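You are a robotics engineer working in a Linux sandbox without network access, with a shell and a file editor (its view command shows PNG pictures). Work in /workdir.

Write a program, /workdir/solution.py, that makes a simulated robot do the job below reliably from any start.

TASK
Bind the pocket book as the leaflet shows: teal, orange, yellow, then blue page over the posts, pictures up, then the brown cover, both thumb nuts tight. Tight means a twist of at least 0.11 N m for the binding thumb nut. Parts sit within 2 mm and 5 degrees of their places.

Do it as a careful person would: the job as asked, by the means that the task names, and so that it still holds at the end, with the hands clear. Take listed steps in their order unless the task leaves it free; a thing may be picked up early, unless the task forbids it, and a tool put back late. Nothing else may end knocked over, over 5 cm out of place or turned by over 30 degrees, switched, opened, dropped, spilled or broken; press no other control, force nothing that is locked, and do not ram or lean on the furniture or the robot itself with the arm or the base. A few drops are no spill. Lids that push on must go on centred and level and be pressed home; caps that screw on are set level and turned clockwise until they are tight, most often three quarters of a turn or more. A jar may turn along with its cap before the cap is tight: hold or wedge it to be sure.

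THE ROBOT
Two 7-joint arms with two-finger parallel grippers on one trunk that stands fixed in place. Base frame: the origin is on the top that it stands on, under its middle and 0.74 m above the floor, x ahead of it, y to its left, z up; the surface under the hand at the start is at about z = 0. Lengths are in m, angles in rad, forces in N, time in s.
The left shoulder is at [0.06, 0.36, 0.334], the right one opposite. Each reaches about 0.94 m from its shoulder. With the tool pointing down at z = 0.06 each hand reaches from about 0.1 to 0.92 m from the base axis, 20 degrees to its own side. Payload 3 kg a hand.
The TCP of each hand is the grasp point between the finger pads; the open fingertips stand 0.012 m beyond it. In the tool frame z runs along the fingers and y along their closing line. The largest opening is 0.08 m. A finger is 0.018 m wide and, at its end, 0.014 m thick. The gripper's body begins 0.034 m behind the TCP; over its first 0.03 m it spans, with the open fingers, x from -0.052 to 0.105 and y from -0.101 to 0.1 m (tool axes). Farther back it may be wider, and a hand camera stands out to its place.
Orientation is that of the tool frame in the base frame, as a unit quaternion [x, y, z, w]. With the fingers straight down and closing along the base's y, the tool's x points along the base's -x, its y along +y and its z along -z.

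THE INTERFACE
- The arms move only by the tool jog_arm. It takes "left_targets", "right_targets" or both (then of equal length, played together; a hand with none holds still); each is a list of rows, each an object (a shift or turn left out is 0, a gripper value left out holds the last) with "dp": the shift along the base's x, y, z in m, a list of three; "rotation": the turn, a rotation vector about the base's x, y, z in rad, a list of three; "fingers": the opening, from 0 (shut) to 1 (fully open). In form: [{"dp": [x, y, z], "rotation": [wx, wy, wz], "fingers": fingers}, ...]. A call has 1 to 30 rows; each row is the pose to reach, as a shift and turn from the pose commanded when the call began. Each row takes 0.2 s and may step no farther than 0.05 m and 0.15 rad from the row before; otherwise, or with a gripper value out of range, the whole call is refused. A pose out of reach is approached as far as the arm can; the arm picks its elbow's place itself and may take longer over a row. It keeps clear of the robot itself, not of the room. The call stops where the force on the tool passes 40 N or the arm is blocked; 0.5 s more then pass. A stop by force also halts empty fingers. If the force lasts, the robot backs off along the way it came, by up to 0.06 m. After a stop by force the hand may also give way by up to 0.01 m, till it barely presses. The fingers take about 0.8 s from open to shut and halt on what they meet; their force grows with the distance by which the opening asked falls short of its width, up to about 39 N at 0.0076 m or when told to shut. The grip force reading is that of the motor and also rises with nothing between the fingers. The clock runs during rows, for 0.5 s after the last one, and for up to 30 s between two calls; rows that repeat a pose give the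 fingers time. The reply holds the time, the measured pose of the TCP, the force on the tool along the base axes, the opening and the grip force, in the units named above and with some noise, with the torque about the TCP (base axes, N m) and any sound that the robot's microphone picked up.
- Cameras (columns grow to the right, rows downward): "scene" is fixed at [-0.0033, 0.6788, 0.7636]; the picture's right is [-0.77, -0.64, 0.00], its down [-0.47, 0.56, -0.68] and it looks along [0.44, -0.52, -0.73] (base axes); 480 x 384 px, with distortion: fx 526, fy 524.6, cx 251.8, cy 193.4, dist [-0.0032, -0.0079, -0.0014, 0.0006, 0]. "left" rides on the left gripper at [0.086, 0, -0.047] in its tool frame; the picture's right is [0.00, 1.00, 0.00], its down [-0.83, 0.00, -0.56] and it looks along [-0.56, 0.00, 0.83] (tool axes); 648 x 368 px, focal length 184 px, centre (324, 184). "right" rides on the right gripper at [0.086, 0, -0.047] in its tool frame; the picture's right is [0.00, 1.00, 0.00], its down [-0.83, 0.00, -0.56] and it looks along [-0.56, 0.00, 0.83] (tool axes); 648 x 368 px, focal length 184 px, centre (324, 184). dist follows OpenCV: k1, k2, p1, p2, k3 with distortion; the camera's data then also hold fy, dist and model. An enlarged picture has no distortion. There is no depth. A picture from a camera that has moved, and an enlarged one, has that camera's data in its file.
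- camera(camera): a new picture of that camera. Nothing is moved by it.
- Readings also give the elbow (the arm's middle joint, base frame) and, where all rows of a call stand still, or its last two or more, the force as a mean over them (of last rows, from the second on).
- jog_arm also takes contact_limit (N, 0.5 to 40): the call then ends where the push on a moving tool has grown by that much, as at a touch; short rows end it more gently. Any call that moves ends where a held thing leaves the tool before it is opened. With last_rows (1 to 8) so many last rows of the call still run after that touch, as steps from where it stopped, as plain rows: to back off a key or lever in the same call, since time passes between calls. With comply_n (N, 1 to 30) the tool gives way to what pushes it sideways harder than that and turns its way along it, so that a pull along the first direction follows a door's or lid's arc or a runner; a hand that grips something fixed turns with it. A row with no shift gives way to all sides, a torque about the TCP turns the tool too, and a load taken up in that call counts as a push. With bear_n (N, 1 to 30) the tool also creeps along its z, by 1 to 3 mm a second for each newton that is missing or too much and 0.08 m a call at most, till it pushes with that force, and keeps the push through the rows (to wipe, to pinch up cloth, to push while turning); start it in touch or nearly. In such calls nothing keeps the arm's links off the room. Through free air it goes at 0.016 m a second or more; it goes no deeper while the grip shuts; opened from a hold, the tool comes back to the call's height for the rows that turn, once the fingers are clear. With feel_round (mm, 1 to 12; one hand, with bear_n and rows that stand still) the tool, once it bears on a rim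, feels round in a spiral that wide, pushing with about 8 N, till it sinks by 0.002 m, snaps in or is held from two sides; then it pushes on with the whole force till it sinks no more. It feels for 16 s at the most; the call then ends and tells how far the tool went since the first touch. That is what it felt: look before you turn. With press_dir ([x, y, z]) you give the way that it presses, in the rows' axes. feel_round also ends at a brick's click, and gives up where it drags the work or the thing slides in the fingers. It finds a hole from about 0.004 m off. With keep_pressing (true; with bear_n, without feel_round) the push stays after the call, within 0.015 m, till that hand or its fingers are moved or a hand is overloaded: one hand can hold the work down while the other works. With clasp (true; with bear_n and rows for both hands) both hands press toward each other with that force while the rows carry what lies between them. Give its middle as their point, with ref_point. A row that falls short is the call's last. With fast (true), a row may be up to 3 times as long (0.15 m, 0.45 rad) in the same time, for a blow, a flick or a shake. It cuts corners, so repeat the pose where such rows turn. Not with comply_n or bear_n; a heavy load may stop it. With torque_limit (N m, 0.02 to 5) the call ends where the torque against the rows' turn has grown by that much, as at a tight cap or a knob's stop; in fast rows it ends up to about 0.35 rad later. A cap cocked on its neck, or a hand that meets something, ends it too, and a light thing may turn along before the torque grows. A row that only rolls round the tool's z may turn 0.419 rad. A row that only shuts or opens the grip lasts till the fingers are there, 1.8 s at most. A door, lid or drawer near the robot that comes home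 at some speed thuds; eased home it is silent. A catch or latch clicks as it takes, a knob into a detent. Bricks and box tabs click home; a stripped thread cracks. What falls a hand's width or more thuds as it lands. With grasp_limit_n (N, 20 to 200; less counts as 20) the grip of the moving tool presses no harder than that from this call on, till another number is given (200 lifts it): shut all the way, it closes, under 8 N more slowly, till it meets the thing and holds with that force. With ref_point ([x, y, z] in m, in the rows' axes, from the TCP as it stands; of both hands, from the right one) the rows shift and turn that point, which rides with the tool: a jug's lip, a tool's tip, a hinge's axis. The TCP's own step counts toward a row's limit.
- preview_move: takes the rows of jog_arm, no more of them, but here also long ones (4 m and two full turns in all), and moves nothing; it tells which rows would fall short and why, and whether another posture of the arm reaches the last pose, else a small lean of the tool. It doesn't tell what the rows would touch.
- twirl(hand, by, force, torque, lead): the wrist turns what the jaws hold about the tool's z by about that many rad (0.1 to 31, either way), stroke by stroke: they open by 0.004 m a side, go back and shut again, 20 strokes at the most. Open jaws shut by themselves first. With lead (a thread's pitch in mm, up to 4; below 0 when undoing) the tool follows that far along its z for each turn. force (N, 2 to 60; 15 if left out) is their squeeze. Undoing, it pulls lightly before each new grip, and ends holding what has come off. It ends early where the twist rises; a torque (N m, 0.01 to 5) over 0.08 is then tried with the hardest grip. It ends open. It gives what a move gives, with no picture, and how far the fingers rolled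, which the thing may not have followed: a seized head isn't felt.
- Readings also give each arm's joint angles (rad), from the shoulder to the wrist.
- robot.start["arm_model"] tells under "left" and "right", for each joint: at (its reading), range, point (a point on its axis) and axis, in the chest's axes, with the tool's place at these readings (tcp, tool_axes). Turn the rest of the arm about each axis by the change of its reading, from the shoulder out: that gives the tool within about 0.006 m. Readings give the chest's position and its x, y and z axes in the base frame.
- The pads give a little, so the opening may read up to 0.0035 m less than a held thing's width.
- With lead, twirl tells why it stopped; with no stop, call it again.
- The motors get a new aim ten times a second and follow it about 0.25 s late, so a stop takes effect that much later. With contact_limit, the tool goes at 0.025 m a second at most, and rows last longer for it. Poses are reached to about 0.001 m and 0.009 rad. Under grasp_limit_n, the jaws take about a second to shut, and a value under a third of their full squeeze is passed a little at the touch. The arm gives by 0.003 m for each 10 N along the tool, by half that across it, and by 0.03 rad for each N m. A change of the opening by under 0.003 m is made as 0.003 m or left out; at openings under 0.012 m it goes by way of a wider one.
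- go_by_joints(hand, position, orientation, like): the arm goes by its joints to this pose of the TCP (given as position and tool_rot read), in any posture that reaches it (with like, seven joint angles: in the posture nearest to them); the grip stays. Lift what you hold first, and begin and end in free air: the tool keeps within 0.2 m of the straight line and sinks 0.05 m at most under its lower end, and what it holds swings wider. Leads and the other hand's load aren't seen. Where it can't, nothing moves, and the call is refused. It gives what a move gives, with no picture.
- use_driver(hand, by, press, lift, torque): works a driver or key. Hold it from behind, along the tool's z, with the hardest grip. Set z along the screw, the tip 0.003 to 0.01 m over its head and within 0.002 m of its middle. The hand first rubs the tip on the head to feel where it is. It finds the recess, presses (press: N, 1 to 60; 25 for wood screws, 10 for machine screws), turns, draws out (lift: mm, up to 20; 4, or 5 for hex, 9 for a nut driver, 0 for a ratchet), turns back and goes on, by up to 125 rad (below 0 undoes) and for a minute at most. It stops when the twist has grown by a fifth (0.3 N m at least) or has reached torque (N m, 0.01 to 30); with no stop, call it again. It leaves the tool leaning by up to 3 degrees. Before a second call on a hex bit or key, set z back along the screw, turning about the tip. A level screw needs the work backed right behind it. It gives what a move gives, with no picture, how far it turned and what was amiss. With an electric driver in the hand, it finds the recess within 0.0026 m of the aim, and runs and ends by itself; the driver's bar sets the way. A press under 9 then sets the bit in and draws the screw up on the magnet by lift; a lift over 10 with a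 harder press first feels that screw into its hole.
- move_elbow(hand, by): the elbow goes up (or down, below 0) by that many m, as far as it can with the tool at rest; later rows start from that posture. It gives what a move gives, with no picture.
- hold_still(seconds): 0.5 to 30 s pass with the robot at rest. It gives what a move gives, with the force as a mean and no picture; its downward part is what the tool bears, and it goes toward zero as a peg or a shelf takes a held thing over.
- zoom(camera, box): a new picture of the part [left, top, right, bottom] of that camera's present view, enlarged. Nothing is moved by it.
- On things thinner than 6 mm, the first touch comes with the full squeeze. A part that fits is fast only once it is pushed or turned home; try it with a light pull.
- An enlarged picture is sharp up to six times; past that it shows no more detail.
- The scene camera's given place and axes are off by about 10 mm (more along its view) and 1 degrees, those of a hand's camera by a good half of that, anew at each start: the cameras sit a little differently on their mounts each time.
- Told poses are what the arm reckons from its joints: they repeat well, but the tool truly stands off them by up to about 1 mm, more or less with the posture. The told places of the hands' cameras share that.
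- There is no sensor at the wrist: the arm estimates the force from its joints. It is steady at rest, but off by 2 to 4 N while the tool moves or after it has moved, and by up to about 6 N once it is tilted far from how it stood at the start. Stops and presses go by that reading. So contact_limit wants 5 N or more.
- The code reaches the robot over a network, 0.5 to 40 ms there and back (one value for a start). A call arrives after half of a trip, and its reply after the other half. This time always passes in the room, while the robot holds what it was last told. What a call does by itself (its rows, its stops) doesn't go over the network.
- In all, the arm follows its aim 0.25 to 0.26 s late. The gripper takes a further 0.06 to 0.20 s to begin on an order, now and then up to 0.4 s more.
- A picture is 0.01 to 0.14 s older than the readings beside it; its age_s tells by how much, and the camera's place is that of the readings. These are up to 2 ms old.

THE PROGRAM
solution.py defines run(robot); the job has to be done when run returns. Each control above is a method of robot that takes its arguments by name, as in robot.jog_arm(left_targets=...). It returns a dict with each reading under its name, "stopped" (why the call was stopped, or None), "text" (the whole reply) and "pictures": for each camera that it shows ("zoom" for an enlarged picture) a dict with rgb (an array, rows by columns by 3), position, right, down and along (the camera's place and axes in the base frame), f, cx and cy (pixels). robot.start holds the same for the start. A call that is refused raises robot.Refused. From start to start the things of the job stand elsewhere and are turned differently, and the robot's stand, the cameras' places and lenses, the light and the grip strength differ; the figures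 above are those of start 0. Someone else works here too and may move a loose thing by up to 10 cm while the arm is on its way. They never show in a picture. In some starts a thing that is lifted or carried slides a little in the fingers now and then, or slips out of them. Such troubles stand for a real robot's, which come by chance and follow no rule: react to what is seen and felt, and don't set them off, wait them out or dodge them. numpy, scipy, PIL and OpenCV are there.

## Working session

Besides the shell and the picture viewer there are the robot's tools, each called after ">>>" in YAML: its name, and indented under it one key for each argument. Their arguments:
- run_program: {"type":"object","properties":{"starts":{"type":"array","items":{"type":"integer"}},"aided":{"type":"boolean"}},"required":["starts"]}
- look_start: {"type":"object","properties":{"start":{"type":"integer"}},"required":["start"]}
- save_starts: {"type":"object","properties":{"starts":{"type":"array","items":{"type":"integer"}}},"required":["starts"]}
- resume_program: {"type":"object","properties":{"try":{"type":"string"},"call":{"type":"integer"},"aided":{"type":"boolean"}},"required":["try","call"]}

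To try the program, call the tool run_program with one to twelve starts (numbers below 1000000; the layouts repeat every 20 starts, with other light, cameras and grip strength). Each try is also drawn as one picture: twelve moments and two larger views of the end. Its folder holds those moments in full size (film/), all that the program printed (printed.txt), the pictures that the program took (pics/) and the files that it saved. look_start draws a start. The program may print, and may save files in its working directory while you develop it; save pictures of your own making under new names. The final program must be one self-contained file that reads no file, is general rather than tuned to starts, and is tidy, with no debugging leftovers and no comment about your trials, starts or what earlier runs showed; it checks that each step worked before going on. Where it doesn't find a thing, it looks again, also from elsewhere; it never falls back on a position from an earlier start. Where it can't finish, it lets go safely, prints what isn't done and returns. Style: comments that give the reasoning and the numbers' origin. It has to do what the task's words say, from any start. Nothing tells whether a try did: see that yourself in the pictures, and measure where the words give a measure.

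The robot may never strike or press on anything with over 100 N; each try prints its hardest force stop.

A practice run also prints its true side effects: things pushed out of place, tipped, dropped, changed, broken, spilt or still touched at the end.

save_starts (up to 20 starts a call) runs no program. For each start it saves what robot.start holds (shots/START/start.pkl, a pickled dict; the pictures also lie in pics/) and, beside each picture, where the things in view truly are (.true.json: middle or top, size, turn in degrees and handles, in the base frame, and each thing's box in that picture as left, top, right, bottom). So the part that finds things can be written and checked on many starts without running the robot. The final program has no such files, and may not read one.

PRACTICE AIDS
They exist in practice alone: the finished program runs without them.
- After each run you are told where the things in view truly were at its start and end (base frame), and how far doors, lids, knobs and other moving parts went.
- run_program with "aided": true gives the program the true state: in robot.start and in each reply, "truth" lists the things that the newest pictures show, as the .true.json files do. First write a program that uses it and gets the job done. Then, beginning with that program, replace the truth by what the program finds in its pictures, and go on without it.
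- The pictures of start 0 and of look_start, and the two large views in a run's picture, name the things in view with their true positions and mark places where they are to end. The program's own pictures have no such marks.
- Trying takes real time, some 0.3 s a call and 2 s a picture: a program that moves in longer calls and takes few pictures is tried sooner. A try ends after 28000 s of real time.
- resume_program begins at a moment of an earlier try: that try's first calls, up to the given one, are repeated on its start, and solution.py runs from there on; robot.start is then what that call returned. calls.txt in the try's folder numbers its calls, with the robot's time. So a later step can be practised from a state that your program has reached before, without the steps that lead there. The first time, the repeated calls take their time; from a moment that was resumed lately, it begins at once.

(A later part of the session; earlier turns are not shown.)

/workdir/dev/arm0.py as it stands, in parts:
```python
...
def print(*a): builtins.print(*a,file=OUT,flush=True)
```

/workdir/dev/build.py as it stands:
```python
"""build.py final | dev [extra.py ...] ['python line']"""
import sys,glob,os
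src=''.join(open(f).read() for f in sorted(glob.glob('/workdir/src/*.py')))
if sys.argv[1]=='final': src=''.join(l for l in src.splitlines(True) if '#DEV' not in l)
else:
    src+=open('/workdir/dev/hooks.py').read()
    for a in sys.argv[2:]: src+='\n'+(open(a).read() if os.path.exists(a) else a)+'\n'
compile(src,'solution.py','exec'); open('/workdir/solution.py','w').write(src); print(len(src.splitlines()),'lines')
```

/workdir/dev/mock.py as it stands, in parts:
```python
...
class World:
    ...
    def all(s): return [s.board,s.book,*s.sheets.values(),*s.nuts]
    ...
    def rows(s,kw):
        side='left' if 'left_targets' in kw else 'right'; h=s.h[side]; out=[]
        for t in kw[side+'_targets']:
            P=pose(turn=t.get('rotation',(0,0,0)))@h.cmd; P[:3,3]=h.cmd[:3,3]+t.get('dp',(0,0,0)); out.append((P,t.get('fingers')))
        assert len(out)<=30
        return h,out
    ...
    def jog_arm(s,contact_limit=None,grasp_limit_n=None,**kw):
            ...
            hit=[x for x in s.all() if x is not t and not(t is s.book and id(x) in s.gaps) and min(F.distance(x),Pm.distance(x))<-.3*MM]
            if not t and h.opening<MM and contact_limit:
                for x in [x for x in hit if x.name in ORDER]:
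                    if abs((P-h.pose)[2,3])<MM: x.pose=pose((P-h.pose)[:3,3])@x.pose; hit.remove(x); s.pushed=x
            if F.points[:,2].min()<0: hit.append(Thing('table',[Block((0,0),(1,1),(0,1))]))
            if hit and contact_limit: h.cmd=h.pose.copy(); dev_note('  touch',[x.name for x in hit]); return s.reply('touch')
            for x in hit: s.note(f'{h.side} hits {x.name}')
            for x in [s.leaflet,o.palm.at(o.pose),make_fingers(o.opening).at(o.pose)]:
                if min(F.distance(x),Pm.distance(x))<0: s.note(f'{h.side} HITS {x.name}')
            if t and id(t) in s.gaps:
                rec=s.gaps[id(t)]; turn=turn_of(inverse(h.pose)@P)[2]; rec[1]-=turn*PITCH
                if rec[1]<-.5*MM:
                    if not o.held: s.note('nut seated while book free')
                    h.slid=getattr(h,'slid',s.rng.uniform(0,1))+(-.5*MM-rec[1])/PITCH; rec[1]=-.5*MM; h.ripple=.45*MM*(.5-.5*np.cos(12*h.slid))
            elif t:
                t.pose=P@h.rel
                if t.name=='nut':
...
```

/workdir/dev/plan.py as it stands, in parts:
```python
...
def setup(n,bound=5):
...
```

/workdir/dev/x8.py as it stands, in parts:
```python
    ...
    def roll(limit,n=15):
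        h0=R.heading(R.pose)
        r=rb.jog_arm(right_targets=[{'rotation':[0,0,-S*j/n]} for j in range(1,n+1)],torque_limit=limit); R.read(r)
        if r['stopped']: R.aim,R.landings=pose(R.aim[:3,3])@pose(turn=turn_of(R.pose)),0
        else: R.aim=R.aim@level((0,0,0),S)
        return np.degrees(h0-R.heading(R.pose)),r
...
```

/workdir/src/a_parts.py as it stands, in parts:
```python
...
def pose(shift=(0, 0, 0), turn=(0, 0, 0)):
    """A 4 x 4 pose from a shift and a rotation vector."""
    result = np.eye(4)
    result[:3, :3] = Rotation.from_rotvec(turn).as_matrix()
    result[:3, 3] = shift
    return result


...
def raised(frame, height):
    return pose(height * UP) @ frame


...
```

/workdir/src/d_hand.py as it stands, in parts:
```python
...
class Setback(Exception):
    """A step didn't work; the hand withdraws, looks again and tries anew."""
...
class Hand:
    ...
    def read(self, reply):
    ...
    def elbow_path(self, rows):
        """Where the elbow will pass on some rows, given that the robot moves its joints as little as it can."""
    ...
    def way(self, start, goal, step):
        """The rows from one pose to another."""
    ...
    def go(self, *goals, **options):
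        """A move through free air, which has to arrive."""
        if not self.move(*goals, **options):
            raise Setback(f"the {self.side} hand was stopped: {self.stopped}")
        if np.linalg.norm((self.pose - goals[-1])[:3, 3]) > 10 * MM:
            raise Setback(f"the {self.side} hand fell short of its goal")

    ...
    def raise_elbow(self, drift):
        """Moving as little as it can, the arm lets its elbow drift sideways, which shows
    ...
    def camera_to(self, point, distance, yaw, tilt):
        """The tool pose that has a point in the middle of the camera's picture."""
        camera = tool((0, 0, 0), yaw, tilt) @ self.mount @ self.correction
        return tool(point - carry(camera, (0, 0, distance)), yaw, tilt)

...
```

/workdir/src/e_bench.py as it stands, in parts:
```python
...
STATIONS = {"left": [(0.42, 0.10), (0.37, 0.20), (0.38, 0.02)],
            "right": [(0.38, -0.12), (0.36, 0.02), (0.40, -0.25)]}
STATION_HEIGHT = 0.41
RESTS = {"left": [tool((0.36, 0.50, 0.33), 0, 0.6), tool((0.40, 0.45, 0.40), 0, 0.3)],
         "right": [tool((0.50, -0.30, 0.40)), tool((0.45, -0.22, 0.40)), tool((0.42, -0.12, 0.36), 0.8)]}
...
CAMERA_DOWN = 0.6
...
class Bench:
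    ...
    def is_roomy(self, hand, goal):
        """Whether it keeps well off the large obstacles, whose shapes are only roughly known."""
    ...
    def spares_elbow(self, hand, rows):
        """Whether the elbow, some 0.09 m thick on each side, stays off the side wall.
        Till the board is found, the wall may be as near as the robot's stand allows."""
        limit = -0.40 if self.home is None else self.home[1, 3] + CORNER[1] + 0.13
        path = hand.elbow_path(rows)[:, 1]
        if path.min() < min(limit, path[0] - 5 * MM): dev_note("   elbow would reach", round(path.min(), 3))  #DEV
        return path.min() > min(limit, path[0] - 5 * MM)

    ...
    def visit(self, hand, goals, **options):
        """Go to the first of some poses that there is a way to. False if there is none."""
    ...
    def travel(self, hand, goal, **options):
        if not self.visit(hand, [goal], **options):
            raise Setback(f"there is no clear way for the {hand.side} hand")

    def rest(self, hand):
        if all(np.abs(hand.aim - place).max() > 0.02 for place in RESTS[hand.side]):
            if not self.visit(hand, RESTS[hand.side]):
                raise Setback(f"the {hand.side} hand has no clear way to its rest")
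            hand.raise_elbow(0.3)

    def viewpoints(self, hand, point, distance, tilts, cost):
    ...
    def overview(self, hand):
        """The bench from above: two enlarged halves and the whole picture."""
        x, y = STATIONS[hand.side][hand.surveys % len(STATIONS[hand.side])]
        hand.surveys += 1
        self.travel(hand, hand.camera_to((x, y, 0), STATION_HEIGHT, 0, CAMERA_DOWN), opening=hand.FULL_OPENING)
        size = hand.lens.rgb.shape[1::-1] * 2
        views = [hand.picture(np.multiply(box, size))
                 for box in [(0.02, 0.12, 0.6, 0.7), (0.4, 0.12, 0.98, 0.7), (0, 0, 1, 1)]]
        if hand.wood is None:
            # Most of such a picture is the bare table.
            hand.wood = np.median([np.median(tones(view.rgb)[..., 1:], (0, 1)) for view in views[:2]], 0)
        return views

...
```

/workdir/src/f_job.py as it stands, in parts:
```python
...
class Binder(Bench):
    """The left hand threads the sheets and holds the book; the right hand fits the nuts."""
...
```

```bash
cd /workdir; pkill -f mock.py; sed -i "s/s.note(f'{h.side} HITS {x.name}')/s.note(f'{h.side} HITS {x.name}'); dev_note('  at',np.round(p6(P)),round(min(F.distance(x),Pm.distance(x))*1000))/" dev/mock.py; (timeout 200 python3 -u dev/mock.py 48 drop -v > /tmp/m1.txt 2>&1 &) ; timeout 110 python3 -u dev/mock.py 68 drop -v > /tmp/m2.txt 2>&1; grep -B7 -A7 "HITS" /tmp/m2.txt | head -24 | cut -c1-170;  grep -B6 -A2 "SETBACK there is no clear" /tmp/m2.txt | head -24 | cut -c1-170; sleep 45;  grep -B6 -A2 "SETBACK there is no clear" /tmp/m1.txt | head -30 | cut -c1-170
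```

```text
144 157.8 grip [  14.      0.     11.99   -0.   -145.62   -0.  ] 0.066 at [ 284.05  276.95   29.01   -0.   -145.62   -0.  ]
147 161.1 track 0.8 moved [-0.21 -0.    0.16  0.    0.    0.  ] brown@[269.8 276.9  17.2   0.    0.    0. ]
149 164.3   sheet rests brown@[270.3 242.7  17.8  -1.1   0.   -0. ]
Setback: the left hand was stopped: the held thing left the tool
150 164.3 SETBACK the left hand was stopped: the held thing left the tool
152 167.3    swivel left [-1.01 -0.27  1.45  2.78  0.54  1.07 -0.07] [0.09 0.25 0.64]
153 169.3    raised [ 0.36 -0.05  0.    2.8   0.25  0.97  0.16] [0.12 0.34 0.65] [ 0.  0. -0. -0. -0.  0.]
154 172.6 !! left HITS palm
154 172.6   at [ 425.   20.  323.   -0. -146.   -0.] -3
158 173.7 spot brown [1.5]
158 173.7 nuts [(1.5, [0.244, -0.126, 0.008]), (1.5, [0.431, -0.096, 0.0])]
168 189.4 found 0.8 brown@[270.1 242.7  17.9  -1.1   0.   -0. ]
168 189.4 seated? 67.74 [-17.57 -17.57] 0.019
168 189.4    swivel left [ 1.4  -0.86 -1.04  2.9  -0.89  1.   -2.52] [0.09 0.58 0.57]
169 191.4    raised [ 0.51 -0.52 -0.    2.96  0.    0.7  -3.15] [-0.01  0.4   0.65] [ 0.  0. -0.  0. -0. -0.]
--
235 279.8 track 0.8 moved [-0.13 -0.05 -0.07 -0.   -0.    0.  ] brown@[269.8 175.   39.2  -0.   -0.   -0. ]
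235 279.8 threading 0.14 [4.21 4.21] tips 0.0115 None
238 282.9 track 0.8 moved [ 0.07 -0.02 -0.12  0.    0.    0.  ] brown@[270.  175.   34.9   0.    0.    0. ]
238 282.9 seated? 0.08 [-0.12 -0.12] 0.0
238 282.9 book 0.8 moved [ 0.16  0.15 -0.03  0.    0.    0.  ] book@[270.1 175.2  19.    0.    0.    0. ]
238 282.9 posts [-0.07 -0.14  0.1   0.    0.    0.  ] [270.04 175.03  19.08   0.     0.     0.  ]
240 285.8 STAGE nuts
L8 drop3 bound 5 gaps [] book off 0.0 t 285 calls 240 elbow -0.41/-0.57 cpu 62 ['yellow', 'brown'] {'left HITS palm': 154}
Setback: there is no room for the fingers at the brown
190 223.6 SETBACK there is no room for the fingers at the brown
192 227.9    swivel right [ 0.53 -0.38 -0.35  2.27 -0.14  1.24  0.25] [ 0.03 -0.41  0.66]
193 229.9    raised [ 0.14 -0.36  0.    2.27  0.    1.23  0.14] [ 0.03 -0.36  0.66] [-0.  0.  0. -0.  0. -0.]
193 229.9    no way to left [ 464.82   99.88  322.63   -0.   -145.62   -0.  ]
Setback: there is no clear way for the left hand
193 229.9 SETBACK there is no clear way for the left hand
198 234.1 spot brown [1.5]
198 234.1 nuts [(1.5, [0.243, -0.123, 0.008]), (1.5, [0.432, -0.1, 0.0])]
 89 126.0 push right [238.15 303.35  33.85  -0.   180.     0.  ] [286.15 303.35  33.85  -0.   180.     0.  ]
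 91 131.3   sheet rests teal@[356.3 302.2  14.3  -0.   13.1   0. ]
Setback: there is no room for the fingers at the teal
 93 132.2 SETBACK there is no room for the fingers at the teal
 95 136.5    no way to left [ 464.82   99.88  322.63   -0.   -145.62   -0.  ]
Setback: there is no clear way for the left hand
 95 136.5 SETBACK there is no clear way for the left hand
100 140.7 spot teal [1.5]
100 140.7 nuts [(1.5, [0.243, -0.123, 0.008]), (1.5, [0.432, -0.1, 0.0])]
--
191 256.0 push right [194.95 415.29  24.89   0.   180.    -0.  ] [242.95 415.29  24.89   0.   180.    -0.  ]
193 261.1   sheet rests yellow@[313.2 415.9  14.   10.3  -0.   -0. ]
Setback: there is no room for the fingers at the yellow
195 262.0 SETBACK there is no room for the fingers at the yellow
197 267.3    no way to left [ 464.82   99.88  322.63   -0.   -145.62   -0.  ]
Setback: there is no clear way for the left hand
197 267.3 SETBACK there is no clear way for the left hand
202 271.5 spot yellow [1.5]
202 271.5 nuts [(1.5, [0.243, -0.123, 0.008]), (1.5, [0.432, -0.1, 0.0])]
--
279 373.3 track 0.8 moved [ 0.2  -0.03  0.14  0.    0.    0.  ] blue@[270.   73.   17.1   0.    0.    0. ]
281 376.5   sheet rests blue@[269.9 107.2  17.8   1.1  -0.   -0. ]
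Setback: the left hand was stopped: the held thing left the tool
282 376.5 SETBACK the left hand was stopped: the held thing left the tool
284 379.5    no way to left [ 464.82   99.88  322.63   -0.   -145.62   -0.  ]
Setback: there is no clear way for the left hand
284 379.5 SETBACK there is no clear way for the left hand
289 383.5 spot blue [1.5]
289 383.5 nuts [(1.5, [0.243, -0.123, 0.008]), (1.5, [0.432, -0.1, 0.0])]
```

```bash
cd /workdir; pkill -f mock.py; cat > dev/t19.py <<'E'
import sys; sys.argv=['x']
exec(open('/workdir/dev/mock.py').read().split("if __name__")[0])
for n in range(20):
    W=World(n); b=Binder(W); h=b.right; e0=h.elbow.copy(); p0=h.pose[:3,3].copy(); l0=b.left.pose[:3,3].copy()
    for hand in (b.left,b.right): hand.go(raised(hand.aim,.06))
    path=h.elbow_path(h.rows([RESTS['right'][0]]))
    b.rest(h); print(n,'left',l0,'right',p0,'elbow',e0,'path min %.3f'%path[:,1].min(),'->',h.pose[:3,3],h.elbow,'wall %.3f'%(W.home[1,3]-.75))
E
python3 dev/t19.py
```

```text
0 left [0.57 0.31 0.31] right [ 0.57 -0.19  0.35] elbow [ 0.13 -0.34  0.65] path min -0.367 -> [ 0.5 -0.3  0.4] [ 0.03 -0.37  0.66] wall -0.625
1 left [0.51 0.44 0.32] right [ 0.63 -0.04  0.35] elbow [ 0.22 -0.28  0.61] path min -0.375 -> [ 0.5 -0.3  0.4] [ 0.03 -0.37  0.66] wall -0.575
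2 left [0.62 0.31 0.34] right [ 0.57 -0.24  0.32] elbow [ 0.12 -0.34  0.65] path min -0.360 -> [ 0.5 -0.3  0.4] [ 0.03 -0.36  0.66] wall -0.623
3 left [0.55 0.37 0.34] right [ 0.6  -0.12  0.34] elbow [ 0.17 -0.31  0.64] path min -0.373 -> [ 0.5 -0.3  0.4] [ 0.03 -0.37  0.66] wall -0.625
4 left [0.62 0.19 0.32] right [ 0.61 -0.27  0.31] elbow [ 0.16 -0.34  0.65] path min -0.358 -> [ 0.5 -0.3  0.4] [ 0.03 -0.36  0.66] wall -0.675
5 left [0.56 0.24 0.26] right [ 0.61 -0.27  0.32] elbow [ 0.16 -0.34  0.65] path min -0.358 -> [ 0.5 -0.3  0.4] [ 0.03 -0.36  0.66] wall -0.639
6 left [0.58 0.18 0.28] right [ 0.52 -0.3   0.35] elbow [ 0.06 -0.35  0.66] path min -0.355 -> [ 0.5 -0.3  0.4] [ 0.03 -0.36  0.66] wall -0.725
7 left [0.47 0.48 0.28] right [0.64 0.05 0.29] elbow [ 0.26 -0.22  0.56] path min -0.388 -> [ 0.5 -0.3  0.4] [ 0.03 -0.39  0.66] wall -0.525
8 left [0.54 0.4  0.27] right [ 0.54 -0.05  0.27] elbow [ 0.16 -0.28  0.64] path min -0.409 -> [ 0.42 -0.12  0.36] [ 0.04 -0.4   0.66] wall -0.575
9 left [0.46 0.3  0.31] right [ 0.55 -0.08  0.31] elbow [ 0.15 -0.31  0.64] path min -0.379 -> [ 0.5 -0.3  0.4] [ 0.03 -0.38  0.66] wall -0.625
10 left [0.48 0.29 0.28] right [ 0.5  -0.21  0.29] elbow [ 0.08 -0.35  0.66] path min -0.365 -> [ 0.5 -0.3  0.4] [ 0.03 -0.36  0.66] wall -0.625
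11 left [0.56 0.32 0.33] right [ 0.65 -0.25  0.35] elbow [ 0.19 -0.34  0.64] path min -0.359 -> [ 0.5 -0.3  0.4] [ 0.03 -0.36  0.66] wall -0.625
12 left [0.52 0.31 0.28] right [ 0.61 -0.23  0.27] elbow [ 0.17 -0.34  0.64] path min -0.360 -> [ 0.5 -0.3  0.4] [ 0.03 -0.36  0.66] wall -0.675
13 left [0.58 0.33 0.26] right [ 0.51 -0.16  0.27] elbow [ 0.12 -0.33  0.66] path min -0.373 -> [ 0.5 -0.3  0.4] [ 0.03 -0.37  0.66] wall -0.625
14 left [0.51 0.43 0.31] right [ 0.61 -0.1   0.35] elbow [ 0.18 -0.31  0.63] path min -0.373 -> [ 0.5 -0.3  0.4] [ 0.03 -0.37  0.66] wall -0.575
15 left [0.57 0.17 0.29] right [ 0.51 -0.24  0.35] elbow [ 0.06 -0.35  0.66] path min -0.360 -> [ 0.5 -0.3  0.4] [ 0.03 -0.36  0.66] wall -0.675
16 left [0.54 0.13 0.29] right [ 0.5  -0.31  0.32] elbow [ 0.04 -0.35  0.66] path min -0.355 -> [ 0.5 -0.3  0.4] [ 0.03 -0.35  0.66] wall -0.725
17 left [0.54 0.39 0.25] right [ 0.54 -0.06  0.29] elbow [ 0.15 -0.3   0.64] path min -0.387 -> [ 0.5 -0.3  0.4] [ 0.03 -0.39  0.66] wall -0.578
18 left [0.43 0.36 0.34] right [ 0.66 -0.06  0.29] elbow [ 0.24 -0.28  0.59] path min -0.375 -> [ 0.5 -0.3  0.4] [ 0.03 -0.38  0.66] wall -0.575
19 left [0.58 0.34 0.31] right [ 0.58 -0.08  0.34] elbow [ 0.17 -0.3   0.64] path min -0.376 -> [ 0.5 -0.3  0.4] [ 0.03 -0.38  0.66] wall -0.625
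```

```bash
cd /workdir; python3 - <<'E'
s=open('src/e_bench.py').read()
s=s.replace('''        if all(np.abs(hand.aim - place).max() > 0.02 for place in RESTS[hand.side]):
            if not self.visit(hand, RESTS[hand.side]):
                raise Setback(f"the {hand.side} hand has no clear way to its rest")
            hand.raise_elbow(0.3)
''','''        """Take a hand out of the other's way. The places after the first serve as stages on the way to it."""
        for _ in RESTS[hand.side]:
            if np.abs(hand.aim - RESTS[hand.side][0]).max() < 0.02:
                return
            if not self.visit(hand, RESTS[hand.side]):
                raise Setback(f"the {hand.side} hand has no clear way to its rest")
            hand.raise_elbow(0.3)
''')
s=s.replace("limit = -0.40 if self.home is None","limit = -0.42 if self.home is None")
s=s.replace('''        x, y = STATIONS[hand.side][hand.surveys % len(STATIONS[hand.side])]
        hand.surveys += 1
        self.travel(hand, hand.camera_to((x, y, 0), STATION_HEIGHT, 0, CAMERA_DOWN), opening=hand.FULL_OPENING)
''','''        goals = [hand.camera_to((x, y, 0), STATION_HEIGHT, 0, CAMERA_DOWN)
                 for x, y in np.roll(STATIONS[hand.side], -hand.surveys, 0)]
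        hand.surveys += 1
        if not self.visit(hand, (goal for goal in goals if self.is_roomy(hand, goal)), opening=hand.FULL_OPENING):
            raise Setback(f"the {hand.side} hand can't get over the bench")
''')
open('src/e_bench.py','w').write(s)
E
cat > dev/t20.py <<'E'
exec(open('/workdir/dev/plan.py').read())
for n in range(20):
    b,_=setup(n)
    print(n,[[int(b.is_roomy(h,h.camera_to((x,y,0),STATION_HEIGHT,0,CAMERA_DOWN))) for x,y in STATIONS[h.side]] for h in (b.left,b.right)],end='; ')
E
python3 dev/t20.py; (timeout 200 python3 -u dev/mock.py 8,68 drop > /tmp/m1.txt 2>&1 &) ; timeout 110 python3 -u dev/mock.py 8,4 > /tmp/m2.txt 2>&1; echo; cat /tmp/m1.txt /tmp/m2.txt | cut -c1-200; python3 dev/build.py dev
```

```text
0 [[1, 1, 1], [1, 1, 1]]; 1 [[1, 1, 1], [1, 1, 1]]; 2 [[1, 1, 1], [1, 1, 1]]; 3 [[1, 1, 1], [1, 1, 1]]; 4 [[0, 1, 1], [1, 1, 0]]; 5 [[1, 1, 1], [1, 1, 1]]; 6 [[0, 1, 1], [1, 1, 0]]; 7 [[1, 1, 1], [1, 1, 1]]; 8 [[0, 1, 1], [1, 1, 0]]; 9 [[1, 1, 1], [1, 1, 1]]; 10 [[1, 1, 1], [1, 1, 1]]; 11 [[1, 1, 1], [1, 1, 1]]; 12 [[0, 1, 1], [1, 1, 0]]; 13 [[1, 1, 1], [1, 1, 1]]; 14 [[1, 1, 1], [1, 1, 1]]; 15 [[1, 1, 1], [1, 1, 1]]; 16 [[1, 1, 1], [1, 1, 1]]; 17 [[0, 1, 1], [1, 1, 0]]; 18 [[1, 1, 1], [1, 1, 1]]; 19 [[1, 1, 1], [1, 1, 1]]; 
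L8 drop0 bound 5 gaps [] book off 0.0 t 215 calls 194 elbow -0.41/-0.57 cpu 13 ['yellow', 'blue'] 
      2 x Setback: the left hand was stopped: the held thing left the tool
L8 0 bound 5 gaps [-0.5, -0.5] book off 0.1 t 778 calls 600 elbow -0.41/-0.57 cpu 35  {'left HITS palm': 352, 'right HITS palm': 356}
L4 0 bound 5 gaps [-0.5, -0.5] book off 0.1 t 766 calls 592 elbow -0.44/-0.68 cpu 33  {'left HITS palm': 325, 'right HITS palm': 329}
1884 lines
```

>>> run_program:
  starts: [41,58,27,24]
  aided: true

```text
start 41: the program ran to its end; ended at 555 s after 567 calls; force stops 0; side effects: none; picture: runs/040_start41/film.png
truly, at the start (base frame, m): back cover with posts middle [0.32, 0.175, 0.033], turned -90.0 degrees; teal tabbed page middle [0.32, 0.357, 0.019], turned -90.0 degrees; orange tabbed page middle [0.32, -0.015, 0.019], turned -90.0 degrees; yellow tabbed page middle [0.32, 0.441, 0.019], turned -90.0 degrees; blue tabbed page middle [0.32, 0.069, 0.019], turned -90.0 degrees; brown front cover middle [0.32, 0.277, 0.019], turned -90.0 degrees; binding thumb nut middle [0.212, -0.032, 0.01], turned 151.0 degrees; binding thumb nut middle [0.444, -0.12, 0.007], turned -135.0 degrees; binding leaflet middle [0.604, 0.131, 0.133], turned -86.0 degrees; binding project board middle [0.32, 0.175, 0.01], turned -90.0 degrees
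truly, at the end (base frame, m): back cover with posts middle [0.321, 0.177, 0.033], turned -91.0 degrees; teal tabbed page middle [0.322, 0.173, 0.024], turned -91.0 degrees; orange tabbed page middle [0.322, 0.172, 0.027], turned -91.0 degrees; yellow tabbed page middle [0.322, 0.172, 0.03], turned -91.0 degrees; blue tabbed page middle [0.322, 0.172, 0.033], turned -91.0 degrees; brown front cover middle [0.322, 0.176, 0.037], turned -91.0 degrees; binding thumb nut middle [0.358, 0.274, 0.02], turned 161.0 degrees; binding thumb nut middle [0.284, 0.193, 0.047], turned 46.0 degrees; ball of twine middle [0.645, -0.505, 0.035], turned 90.0 degrees
Setback: the nut isn't to be seen on its post
Setback: there is no room for the fingers at the nut
Setback: there is no room for the fingers at the nut
Setback: there is no room for the fingers at the nut
Setback: there is no room for the fingers at the nut
Setback: there is no room for the fingers at the nut
Setback: there is no room for the fingers at the nut
Setback: there is no room for the fingers at the nut
Setback: there is no room for the fingers at the nut
Setback: there is no room for the fingers at the nut
Stopped: 10 tries failed. Not on the posts: nothing. Nuts not tight: 2.

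start 58: the program ran to its end; ended at 754 s after 658 calls; force stops 0; side effects: none; picture: runs/040_start58/film.png
truly, at the start (base frame, m): back cover with posts middle [0.32, 0.175, 0.033], turned -90.0 degrees; teal tabbed page middle [0.32, 0.357, 0.019], turned -90.0 degrees; orange tabbed page middle [0.32, -0.015, 0.019], turned -90.0 degrees; yellow tabbed page middle [0.32, 0.441, 0.019], turned -90.0 degrees; blue tabbed page middle [0.32, 0.069, 0.019], turned -90.0 degrees; brown front cover middle [0.32, 0.277, 0.019], turned -90.0 degrees; binding thumb nut middle [0.231, -0.013, 0.016], turned 130.0 degrees; binding thumb nut middle [0.507, -0.078, 0.007], turned -83.0 degrees; binding leaflet middle [0.614, 0.165, 0.133], turned -88.0 degrees; binding project board middle [0.32, 0.175, 0.01], turned -90.0 degrees
truly, at the end (base frame, m): back cover with posts middle [0.321, 0.175, 0.033], turned -90.0 degrees; teal tabbed page middle [0.322, 0.172, 0.024], turned -90.0 degrees; orange tabbed page middle [0.321, 0.172, 0.027], turned -90.0 degrees; yellow tabbed page middle [0.321, 0.172, 0.03], turned -90.0 degrees; blue tabbed page middle [0.321, 0.172, 0.033], turned -90.0 degrees; brown front cover middle [0.322, 0.176, 0.037], turned -90.0 degrees; binding thumb nut middle [0.231, -0.013, 0.016], turned 130.0 degrees; binding thumb nut middle [0.29, 0.229, 0.02], turned 167.0 degrees; ball of twine middle [0.645, -0.505, 0.035], turned 90.0 degrees
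Setback: there is no room for the fingers at the nut
Setback: there is no room for the fingers at the nut
Setback: there is no room for the fingers at the nut
Setback: there is no room for the fingers at the nut
Setback: there is no room for the fingers at the nut
Setback: the nut isn't to be seen on its post
Setback: there is no clear way for the right hand
Setback: there is no room for the fingers at the nut
Setback: the nut has moved
Setback: there is no clear way for the right hand
Stopped: 10 tries failed. Not on the posts: nothing. Nuts not tight: 2.

start 27: the program ran to its end; ended at 738 s after 677 calls; force stops 0; side effects: none; picture: runs/040_start27/film.png
truly, at the start (base frame, m): back cover with posts middle [0.32, 0.225, 0.033], turned -90.0 degrees; teal tabbed page middle [0.32, 0.407, 0.019], turned -90.0 degrees; orange tabbed page middle [0.32, 0.035, 0.019], turned -90.0 degrees; yellow tabbed page middle [0.32, 0.491, 0.019], turned -90.0 degrees; blue tabbed page middle [0.32, 0.119, 0.019], turned -90.0 degrees; brown front cover middle [0.32, 0.327, 0.019], turned -90.0 degrees; binding thumb nut middle [0.227, 0.138, 0.016], turned 17.0 degrees; binding thumb nut middle [0.37, -0.028, 0.016], turned 16.0 degrees; binding leaflet middle [0.623, 0.356, 0.133], turned -90.0 degrees; binding project board middle [0.32, 0.225, 0.01], turned -90.0 degrees
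truly, at the end (base frame, m): back cover with posts middle [0.32, 0.226, 0.033], turned -90.0 degrees; teal tabbed page middle [0.321, 0.222, 0.024], turned -90.0 degrees; orange tabbed page middle [0.32, 0.222, 0.027], turned -90.0 degrees; yellow tabbed page middle [0.32, 0.222, 0.03], turned -91.0 degrees; blue tabbed page middle [0.32, 0.222, 0.033], turned -90.0 degrees; brown front cover middle [0.32, 0.226, 0.037], turned -90.0 degrees; binding thumb nut middle [0.358, 0.242, 0.046], turned 13.0 degrees; binding thumb nut middle [0.282, 0.242, 0.046], turned -127.0 degrees; binding leaflet middle [0.623, 0.356, 0.133], turned -90.0 degrees; ball of twine middle [0.645, -0.455, 0.035], turned 90.0 degrees; binding project board middle [0.32, 0.225, 0.01], turned -90.0 degrees
The book is bound, and both nuts are tight.

start 24: the program ran to its end; ended at 769 s after 695 calls; force stops 0; side effects: none; picture: runs/040_start24/film.png
truly, at the start (base frame, m): back cover with posts middle [0.27, 0.075, 0.033], turned -90.0 degrees; teal tabbed page middle [0.27, 0.257, 0.019], turned -90.0 degrees; orange tabbed page middle [0.27, -0.115, 0.019], turned -90.0 degrees; yellow tabbed page middle [0.27, 0.341, 0.019], turned -90.0 degrees; blue tabbed page middle [0.27, -0.031, 0.019], turned -90.0 degrees; brown front cover middle [0.27, 0.177, 0.019], turned -90.0 degrees; binding thumb nut middle [0.18, -0.035, 0.016], turned 161.0 degrees; binding thumb nut middle [0.422, -0.17, 0.007], turned -172.0 degrees; binding leaflet middle [0.564, 0.062, 0.133], turned -89.0 degrees
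truly, at the end (base frame, m): back cover with posts middle [0.27, 0.074, 0.033], turned -89.0 degrees; teal tabbed page middle [0.27, 0.07, 0.024], turned -89.0 degrees; orange tabbed page middle [0.269, 0.071, 0.027], turned -90.0 degrees; yellow tabbed page middle [0.27, 0.071, 0.03], turned -90.0 degrees; blue tabbed page middle [0.27, 0.071, 0.033], turned -90.0 degrees; brown front cover middle [0.27, 0.075, 0.037], turned -90.0 degrees; binding thumb nut middle [0.308, 0.091, 0.046], turned 142.0 degrees; binding thumb nut middle [0.232, 0.09, 0.046], turned -36.0 degrees; tall glass middle [0.596, 0.754, 0.075], turned 90.0 degrees
Setback: the nut isn't where it was
Setback: the nut isn't to be seen on its post
The book is bound, and both nuts are tight.
```

```bash
cd /workdir; grep -v "posts \[\| book 0\.\|preview" runs/040_start41/dbg.txt | sed -n '/STAGE nuts/,$p' | cut -c1-175 | head -90
```

```text
133 132.5 STAGE nuts leaflet@[507.8 131.9   0.    2.1 -60.    3.6] cpu 22
154 140.9    swivel right [ 0.81  0.67  0.41  1.71 -0.41  1.13 -0.15] [ 0.21 -0.15  0.53]
155 142.5    newkey right hand out of reach, approached as far as the arm can row 1
155 142.5    raised [ 1.02  0.64  0.17  1.72 -0.25  1.09 -0.25] [ 0.18 -0.14  0.54] [ 0.11 -0.18  0.09  0.08  0.04  0.3 ]
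162 142.5    no way to right [274.47 201.35  94.95 154.7  -41.45  56.47]
170 142.5    no way to right [288.68 193.15 104.01 161.92 -43.39  41.35]
177 142.5    no way to right [293.84 221.07  94.95 132.33 -76.4   48.3 ]
186 152.2 calibrated right [-2.44 -2.46  1.   -0.27 -0.58  0.55] [0.84 0.84 0.83 0.76 0.68 0.83] book@[320.5 174.4  18.9   0.1  -0.   -0.2] err[-0.5 -0.6 -0.4] yaw 0.8 tilt 0/
186 152.2 book miss 1.4
191 164.1 nuts [(1.82, [0.443, -0.12, 0.0]), (1.54, [0.212, -0.032, 0.0]), (-0.46, [0.296, 0.162, 0.038]), (-0.46, [0.578, 0.038, 0.0])]
197 171.3 found 0.8 nut@[ 444.3 -120.8   -0.7   -1.3   -1.7   -0. ] err[ 0.1 -0.7 -0.7] tilt 2/0
201 173.9 track 0.81 moved [-0.17  0.28 -0.85 -0.3   0.25 -0.  ] nut@[ 444.1 -120.5   -0.9   -0.3    0.2   -0. ] err[ 0.1 -0.5 -0.9] tilt 0/0
201 173.9 grip [ -0.    -0.    18.   -23.49 178.46   0.  ] 0.038 at [ 444.19 -120.44   17.15   23.46 -178.18    0.41]
204 177.1 track 0.84 moved [ 0.98  0.37 -0.13  0.3  -0.09  0.  ] nut@[ 445.1 -120.2   -1.     0.     0.2   -0. ] err[ 1.1 -0.2 -1. ] tilt 0/0
209 185.9 track 0.81 moved [ 1.21  0.17  0.66 -0.17  0.97 -0.  ] nut@[ 281.9  190.7   61.3    0.9    0.2 -143.4] err[-1.1 -1.4 -0.7] tilt 1/1
209 185.9 held nut [  -2.02   -0.14   17.21   22.96 -177.96    0.32] 0.013
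212 189.2 offered 3.36 None
215 191.7 track 0.77 moved [-0.04  0.01  0.6   0.16 -1.    0.  ] nut@[283.1 191.8  43.2   0.2  -1.    0. ] err[-1.  -1.2 -0.8] tilt 1/0
216 192.9 gap 4.74 rel 172 nz 51 book -1
221 198.8 track 0.79 moved [ 0.01 -0.04 -0.25  0.62  0.85  0.  ] nut@[283.  193.1  43.2   0.6   0.8   0. ] err[-0.9  0.   0.2] tilt 1/0
223 202.0 track 0.77 moved [-0.04  0.01  0.25  0.22 -1.01  0.  ] nut@[283.6 192.4  42.7   0.2  -1.    0. ] err[-0.5 -0.6 -0.3] tilt 1/0
223 202.0 gap 4.07 rel 286 nz 50 book -1
228 208.8 track 0.8 moved [ 0.01 -0.04 -0.29  0.6   1.01  0.  ] nut@[282.3 192.7  42.6   0.6   1.    0. ] err[-0.6 -0.4  0.6] tilt 1/0
230 212.0 track 0.76 moved [-0.04  0.01  0.3   0.   -0.93  0.  ] nut@[283.2 191.9  42.4   0.   -0.9   0. ] err[ 0.1 -1.1  0.4] tilt 1/0
230 212.0 gap 3.51 rel 39 nz 49 book -1
235 218.4 track 0.79 moved [ 0.01 -0.04 -0.28  0.59  0.97  0.  ] nut@[282.4 193.1  42.    0.6   1.    0. ] err[-1.4  0.1  0. ] tilt 1/0
237 221.7 track 0.76 moved [-0.04  0.01  0.25  0.3  -0.99  0.  ] nut@[283.3 192.5  41.8   0.3  -1.    0. ] err[-0.8 -0.5 -0.2] tilt 1/0
237 221.7 gap 2.95 rel 152 nz 49 book -1
242 228.1 track 0.8 moved [ 0.01 -0.01 -0.65  0.28  0.78 -0.  ] nut@[283.1 193.2  41.6   0.3   0.8  -0. ] err[-0.8  0.2  0.6] tilt 1/0
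244 231.3 track 0.78 moved [-0.06  0.03  0.35  0.03 -1.34  0.  ] nut@[283.6 192.4  41.    0.   -1.3   0. ] err[-0.6 -0.6  0. ] tilt 1/0
244 231.3 gap 2.05 rel 269 nz 48 book -1
249 237.8 track 0.79 moved [ 0.02 -0.03 -0.29  0.62  1.03 -0.  ] nut@[282.7 193.1  41.2   0.6   1.   -0. ] err[-1.1  0.   0.2] tilt 1/0
251 241.1 track 0.77 moved [-0.06  0.02  0.32 -0.09 -1.36  0.  ] nut@[283.2 192.1  40.5  -0.1  -1.4   0. ] err[-0.9 -0.9 -0.5] tilt 1/0
251 241.1 gap 1.56 rel 24 nz 48 book -1
256 247.5 track 0.79 moved [ 0.02 -0.02 -0.39  0.48  1.04  0.  ] nut@[282.6 193.4  40.6   0.5   1.    0. ] err[-1.3  0.3  0.5] tilt 1/0
258 250.8 track 0.78 moved [-0.06  0.02  0.33  0.1  -1.24  0.  ] nut@[283.2 192.5  39.8   0.1  -1.2   0. ] err[-1.  -0.5 -0.2] tilt 1/0
258 250.8 gap 0.94 rel 137 nz 47 book -1
259 252.1 book miss 3.2
265 259.6 nuts [(1.38, [0.211, -0.032, 0.0]), (-0.23, [0.338, 0.146, 0.018]), (-0.45, [0.543, 0.243, 0.0]), (-0.46, [0.532, 0.04, 0.0])]
271 266.4 found 0.79 nut@[216.5 -32.6   5.5 -67.2 -13.2 134.8] err[-0.  -0.2 -0.2] tilt 52/50
275 268.9 track 0.76 moved [ 0.03 -0.48 -0.52 -0.89 -0.82  0.  ] nut@[216.9 -32.2   5.1 -76.    2.1 158.6] err[ 0.5  0.2 -0.5] tilt 51/50
275 268.9 grip [  -6.24   -1.67   15.27 -159.26  -20.97  -67.33] 0.03 at [209.05 -30.07  19.55  -8.62 174.03 -16.59]
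278 272.1 track 0.85 moved [-0.17  0.24 -0.59  0.67 -1.09 -0.  ] nut@[217.5 -32.5   4.9 -74.4   2.9 159.1] err[ 1.1 -0.  -0.6] tilt 50/50
280 274.0 stand [257.59 -32.14  10.21  -0.01   0.1  166.67] 0.78
291 285.3 found 0.79 nut@[257.6 -32.7   7.9   0.5  -0.2   0. ] err[-0.4 -0.7 -1.1] tilt 1/0
295 286.9 track 0.74 moved [-0.07  0.18 -0.81 -0.32  1.17  0.  ] nut@[257.6 -32.5   8.2  -0.3   1.2   0. ] err[-0.3 -0.5 -0.8] tilt 1/0
295 286.9 grip [ -0.   0.  18.   0. 180.   0.] 0.038 at [ 257.93  -32.4    26.19    0.   -178.83    0.5 ]
298 290.2 track 0.85 moved [ 1.5   0.03 -0.37  0.23 -0.71  0.  ] nut@[259.  -32.5   7.8  -0.1   0.5   0. ] err[ 1.1 -0.5 -1.2] tilt 0/0
303 299.9 track 0.8 moved [ 1.04 -0.01  0.79 -0.47  0.71  0.  ] nut@[ 358.6  190.9   61.3   -0.     0.1 -135.4] err[-1.4 -1.1 -0.7] tilt 0/1
303 299.9 held nut [ -2.78  -0.01  17.37   0.18 179.91   0.16] 0.001
306 302.8    move right at [361.7  194.7   63.2  166.28  68.92   0.18] miss [0.1  1.01 4.99] F [1.1 0.5 2.1] stopped in row 6 (right hand): the force on the tool changed by as
306 302.8 offered 1.01 stopped in row 6 (right hand): the force on the tool changed by as much as was asked; the commanded pose now lies on the row's line, as far along as the
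308 303.9 track 0.81 moved [ 0.16  0.08 -0.26  0.28 -0.17 -0.  ] nut@[ 359.6  191.2   59.9   -0.1   -0.3 -134.9] err[-1.4 -1.8 -1.1] tilt 0/1
308 303.9 held nut [ -2.94   0.07  17.63   0.18 179.74  -0.29] 0.005
311 307.0    move right at [ 362.2   194.5    62.9  -166.59  -68.18   -0.18] miss [0.51 0.69 4.4 ] F [0.4 0.3 1.8] stopped in row 7 (right hand): the force on the tool changed
311 307.0 offered 1.61 stopped in row 7 (right hand): the force on the tool changed by as much as was asked; the commanded pose now lies on the row's line, as far along as the
314 309.2 track 0.43 moved [-0.01  0.01 -0.8  -0.24 -0.18  0.  ] nut@[359.8 191.7  44.5  -0.2  -0.2   0. ] err[75.8 -1.3  4.5] tilt 0/0
314 309.2 SETBACK the nut isn't to be seen on its post
327 317.6 track 0.31 moved [ 0.29  1.4  -3.33 10.86 -4.42 -0.  ] nut@[360.  192.4  38.2  10.9  -4.4  -0. ] err[75.4 -1.9 -1.9] tilt 12/0
327 317.6 book miss 3.2
332 322.5 nuts [(1.36, [0.357, 0.271, 0.009]), (-0.37, [0.338, 0.145, 0.018]), (-0.51, [0.296, 0.16, 0.039]), (-0.51, [0.53, 0.266, 0.0])]
338 329.2 found 0.8 nut@[354.8 267.   19.8 -54.5  74.8  55.3] err[-0.9 -0.4  0.1] tilt 88/90
342 333.7 track 0.78 moved [ 0.9   0.12  0.5   0.86 -0.01 -0.  ] nut@[354.9 267.6  18.9 -53.3  75.7  55.4] err[-0.7  0.2 -0.8] tilt 88/90
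342 333.7 SETBACK there is no room for the fingers at the nut
355 346.4 track 0.24 moved [ 1.7   0.61 -4.34  0.56  7.17  0.02] nut@[360.8 192.   37.2   0.6   7.2   0. ] err[77.7 -1.  -2.9] tilt 7/0
355 346.4 book miss 3.1
360 348.7 nuts [(1.25, [0.359, 0.274, 0.009]), (-0.49, [0.578, 0.038, 0.0]), (-0.5, [0.348, 0.165, 0.039]), (-0.53, [0.296, 0.165, 0.038])]
366 355.8 found 0.82 nut@[355.1 267.   19.9 -54.5  74.2  56.3] err[-0.7 -0.4  0.2] tilt 87/90
370 359.1 track 0.77 moved [ 1.03  0.24  0.61  1.49  0.35 -0.  ] nut@[355.1 267.7  18.9 -53.2  75.4  55.6] err[-0.6  0.3 -0.8] tilt 88/90
370 359.1 SETBACK there is no room for the fingers at the nut
383 369.9 track 0.29 moved [ 1.6   0.85 -4.6   3.35  8.03 -0.01] nut@[360.3 192.3  37.1   3.3   8.   -0. ] err[77.3 -1.1 -3. ] tilt 9/0
383 369.9 book miss 3.1
388 373.3 nuts [(1.45, [0.358, 0.27, 0.009]), (-0.23, [0.338, 0.144, 0.018]), (-0.44, [0.543, 0.243, 0.0]), (-0.49, [0.532, 0.04, 0.0])]
394 380.6 found 0.81 nut@[355.  267.2  20.1 -54.9  75.2  55.2] err[-0.8 -0.2  0.3] tilt 88/90
398 385.4 track 0.78 moved [ 1.18  0.18  0.44  0.96 -0.46 -0.  ] nut@[354.9 267.7  18.9 -53.3  75.7  55.3] err[-0.7  0.3 -0.9] tilt 88/90
398 385.4 SETBACK there is no room for the fingers at the nut
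411 396.7 track 0.27 moved [ 1.78  1.39 -4.97  6.77  9.96  0.  ] nut@[360.8 192.8  36.8   6.8  10.    0. ] err[78.  -1.  -3.4] tilt 12/0
411 396.7 book miss 3.2
416 399.5 nuts [(1.33, [0.357, 0.272, 0.009]), (-0.44, [0.338, 0.146, 0.018]), (-0.5, [0.533, 0.036, 0.0]), (-0.5, [0.296, 0.161, 0.039])]
416 399.5    swivel right [ 1.1   0.03 -0.64  2.04  0.27  1.62  0.4 ] [ 0.14 -0.32  0.65]
417 401.4    raised [ 1.1   0.03 -0.64  2.04  0.27  1.62  0.4 ] [ 0.14 -0.31  0.65] [ 0.02  0.05  0.04 -0.02 -0.25  0.12]
423 407.3 found 0.8 nut@[354.8 267.1  20.2 -54.9  75.1  55.5] err[-0.9 -0.3  0.4] tilt 88/90
427 412.8 track 0.79 moved [ 1.6   0.17  0.32  1.02  0.09 -0.  ] nut@[354.8 267.5  18.7 -53.7  76.   55.3] err[-0.9  0.1 -1.1] tilt 88/90
427 412.8 SETBACK there is no room for the fingers at the nut
440 424.7 track 0.29 moved [ 1.28  1.46 -4.7   7.61 11.52 -0.01] nut@[360.4 193.1  37.    7.6  11.5  -0. ] err[77.8 -0.8 -3.2] tilt 14/0
440 424.7 book miss 3.3
440 424.7    swivel right [ 1.66  0.68 -0.64  1.86  0.55  0.79  0.72] [ 0.09 -0.11  0.54]
441 426.0    raised [ 1.41  0.59 -0.37  1.87  0.3   0.73  0.87] [ 0.13 -0.13  0.55] [-0.26  0.    0.31  0.1  -0.1  -0.11]
446 428.1 nuts [(1.31, [0.359, 0.274, 0.009]), (-0.47, [0.578, 0.038, 0.0]), (-0.49, [0.296, 0.165, 0.039]), (-0.53, [0.534, 0.018, 0.0])]
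452 435.4 found 0.83 nut@[355.3 267.1  19.2 -55.1  75.1  55.7] err[-0.5 -0.3 -0.6] tilt 88/90
```

```bash
cd /workdir; sed -n '/^298 /,/^314 /p' runs/040_start41/dbg.txt | cut -c1-200; echo; grep "calibrated" runs/040_start*/dbg.txt | cut -c1-230; echo; grep -B9 -A0 "SETBACK the nut isn't to be seen on" runs/040_start58/dbg.txt runs/040_start24/dbg.txt -h | cut -c1-190
```

```text
298 290.2 track 0.85 moved [ 1.5   0.03 -0.37  0.23 -0.71  0.  ] nut@[259.  -32.5   7.8  -0.1   0.5   0. ] err[ 1.1 -0.5 -1.2] tilt 0/0
303 299.9 track 0.8 moved [ 1.04 -0.01  0.79 -0.47  0.71  0.  ] nut@[ 358.6  190.9   61.3   -0.     0.1 -135.4] err[-1.4 -1.1 -0.7] tilt 0/1
303 299.9 held nut [ -2.78  -0.01  17.37   0.18 179.91   0.16] 0.001
304 299.9 book 0.77 moved [ 0.3  -0.23  0.5  -0.12  0.31 -0.23] book@[321.5 175.9  19.3   0.2   0.1  -0.8] err[ 0.6 -1.1  0. ] yaw 0.2 tilt 0/0
304 299.9 posts [-0.07  0.23  0.   -0.18 -0.15  0.16] [321.46 176.13  19.34   0.     0.    -0.6 ]
306 302.8    move right at [361.7  194.7   63.2  166.28  68.92   0.18] miss [0.1  1.01 4.99] F [1.1 0.5 2.1] stopped in row 6 (right hand): the force on the tool changed by as much as was asked; the c
306 302.8 offered 1.01 stopped in row 6 (right hand): the force on the tool changed by as much as was asked; the commanded pose now lies on the row's line, as far along as the tool got
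308 303.9 track 0.81 moved [ 0.16  0.08 -0.26  0.28 -0.17 -0.  ] nut@[ 359.6  191.2   59.9   -0.1   -0.3 -134.9] err[-1.4 -1.8 -1.1] tilt 0/1
308 303.9 held nut [ -2.94   0.07  17.63   0.18 179.74  -0.29] 0.005
309 303.9 book 0.77 moved [ 0.04 -0.04  0.03  0.03  0.02  0.  ] book@[321.6 175.9  19.4   0.2   0.2  -0.7] err[ 0.6 -1.2  0.1] yaw 0.3 tilt 0/0
309 303.9 posts [-0.08  0.22  0.   -0.2  -0.17  0.15] [321.49 176.08  19.37   0.     0.    -0.59]
311 307.0    move right at [ 362.2   194.5    62.9  -166.59  -68.18   -0.18] miss [0.51 0.69 4.4 ] F [0.4 0.3 1.8] stopped in row 7 (right hand): the force on the tool changed by as much as was asked;
311 307.0 offered 1.61 stopped in row 7 (right hand): the force on the tool changed by as much as was asked; the commanded pose now lies on the row's line, as far along as the tool got
314 309.2 book 0.79 moved [-0.    0.24  0.15  0.29  0.26 -0.24] book@[321.6 176.1  19.5   0.5   0.4  -1. ] err[ 0.7 -1.   0.2] yaw 0.0 tilt 1/0

runs/040_start24/dbg.txt: 21  19.6 calibrated left [-4.34 -1.85 -6.65 -0.52  0.62 -0.07] [0.81 0.89 0.85 0.87] book@[269.7  75.2  19.   -0.1   0.2  -0.1] err[-0.3  0.3 -0.3] yaw -0.1 tilt 0/0 board@[269.7  75.2   0.1  -0.2   0.1  
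runs/040_start24/dbg.txt:156 153.6 calibrated right [-1.19 -1.53  6.94 -0.34  0.11 -1.01] [0.73 0.78 0.83 0.73 0.7  0.81] book@[268.6  74.4  18.5  -0.2   0.2   0.3] err[-1.4  0.4 -0.8] yaw 0.3 tilt 0/0 board@[268.9  75.1   0.1   0
runs/040_start27/dbg.txt: 21  21.2 calibrated left [ 0.12  0.54  7.58 -0.28  0.4  -0.22] [0.85 0.87 0.75 0.81] book@[320.3 225.2  19.1  -0.1  -0.3   0.5] err[ 0.2  0.2 -0.2] yaw 0.5 tilt 0/0 board@[320.4 225.1   0.4  -0.5  -0.2   
runs/040_start27/dbg.txt:198 161.3 calibrated right [ 5.77 -4.7   8.31 -0.02 -0.23  1.27] [0.8  0.8  0.74 0.77 0.77 0.81] book@[322.1 226.1  18.3  -0.7  -0.   -0.5] err[ 2.1  1.2 -1. ] yaw -0.5 tilt 1/0 board@[321.1 226.1   0.1   
runs/040_start41/dbg.txt: 21  20.4 calibrated left [-1.2   1.33 -7.85  0.21 -0.25  0.78] [0.81 0.88 0.83 0.86] book@[320.1 175.1  18.8  -0.2   0.1  -0.2] err[ 0.1  0.1 -0.5] yaw -0.2 tilt 0/0 board@[320.1 175.   -0.1  -0.3   0.1  
runs/040_start41/dbg.txt:186 152.2 calibrated right [-2.44 -2.46  1.   -0.27 -0.58  0.55] [0.84 0.84 0.83 0.76 0.68 0.83] book@[320.5 174.4  18.9   0.1  -0.   -0.2] err[-0.5 -0.6 -0.4] yaw 0.8 tilt 0/0 board@[319.4 174.4   0.8   0
runs/040_start58/dbg.txt: 21  21.0 calibrated left [ -5.57  -1.23 -14.19  -0.27   0.3   -0.4 ] [0.81 0.89 0.82 0.88] book@[320.4 174.8  19.3  -0.1  -0.1   0. ] err[ 0.4 -0.2  0. ] yaw 0.0 tilt 0/0 board@[320.5 174.7   0.4  -0.4  -
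runs/040_start58/dbg.txt:203 159.4 calibrated right [-3.98  2.5  -7.4   0.22 -0.02  0.03] [0.79 0.83 0.84 0.74 0.62 0.75] book@[321.6 176.9  18.1  -0.2  -0.1  -0.8] err[ 0.6  2.  -1.2] yaw -0.8 tilt 0/0 board@[320.1 176.4  -0.3  -

423 576.5 track 0.85 moved [ 0.06  1.03 -0.64 -0.13  0.72  0.  ] nut@[ 472.1 -113.6   -1.6   -1.4    0.2   -0. ] err[ 0.1  2.5 -1.6] tilt 1/0
427 583.1 track 0.83 moved [ 0.64 -1.21 -1.15  0.71 -0.26  0.  ] nut@[283.8 194.2  58.6  -0.5   0.7 141.5] err[-1.2 -0.7 -2.5] tilt 1/1
427 583.1 held nut [   0.28   -0.62   19.55  127.09 -127.27    1.16] 0.011
428 583.1 book 0.8 moved [-0.09  0.18 -0.06  0.4  -0.37  0.1 ] book@[321.5 177.   18.2   0.3  -0.1  -0.7] err[ 0.5  1.9 -1.1] yaw -0.7 tilt 0/0
428 583.1 posts [-0.12 -0.24  0.   -0.27  0.09 -0.04] [321.36 176.72  18.2    0.     0.    -0.72]
430 586.5    move right at [ 284.6   192.9    63.3  -162.06  -78.06   -0.  ] miss [0.73 0.31 4.05] F [ 0.4 -0.6  2.1] stopped in row 7 (right hand): the force on the tool changed by as much 
430 586.5 offered 1.95 stopped in row 7 (right hand): the force on the tool changed by as much as was asked; the commanded pose now lies on the row's line, as far along as the tool got
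433 588.4 book 0.8 moved [-0.14 -0.34 -0.33 -0.11 -0.16  0.13] book@[321.3 176.6  17.9   0.2  -0.3  -0.6] err[ 0.3  1.6 -1.4] yaw -0.6 tilt 0/0
433 588.4 track 0.27 moved [-0.   -0.    0.64  0.08 -0.45  0.  ] nut@[283.3 192.8  43.9   0.1  -0.4   0. ] err[ -5.7 -36.2  30.9] tilt 0/150
433 588.4 SETBACK the nut isn't to be seen on its post
--
282 306.0 book 0.77 moved [ 0.89 -0.91  0.37 -0.13  0.09 -0.15] book@[269.8  75.6  19.4   0.7  -0.1   0.3] err[-0.2 -0.6  0.1] yaw 0.3 tilt 1/0
282 306.0 posts [ 0.14  0.4  -0.03 -0.68  0.13  0.21] [269.94  75.95  19.34   0.     0.     0.5 ]
284 309.4    move right at [ 308.7    93.3    60.1  -166.54  -67.98   -0.36] miss [-0.61  0.51  1.59] F [-0.6 -0.5  1. ] stopped in row 7 (right hand): the force on the tool changed by as mu
284 309.4 offered 4.41 stopped in row 7 (right hand): the force on the tool changed by as much as was asked; the commanded pose now lies on the row's line, as far along as the tool got
287 311.2 book 0.79 moved [ 0.84  2.12 -0.28 -0.26  0.03  0.22] book@[270.6  77.7  19.1   0.4  -0.1   0.5] err[-0.4 -0.4 -0.2] yaw 1.5 tilt 0/0
287 311.2 track 0.64 moved [ 0.01 -0.03  2.4   1.21 -0.11 -0.  ] nut@[308.6  94.6  44.5   1.2  -0.1  -0. ] err[-0.4  1.5  0.5] tilt 1/0
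288 312.5 gap 5.49 rel 117 nz 51 book -1
293 318.7 book 0.71 moved [ 0.15 -0.29 -0.75 -0.39  0.44 -0.37] book@[270.8  77.4  18.4   0.    0.3   0.2] err[-0.1 -0.6 -0.9] yaw 1.2 tilt 0/0
293 318.7 track 0.45 moved [-0.03 -0.07 -0.4   1.63 -0.68 -0.  ] nut@[309.   94.2  42.4   1.6  -0.7  -0. ] err[-0.1  1.  -0.6] tilt 2/0
293 318.7 SETBACK the nut isn't to be seen on its post
```

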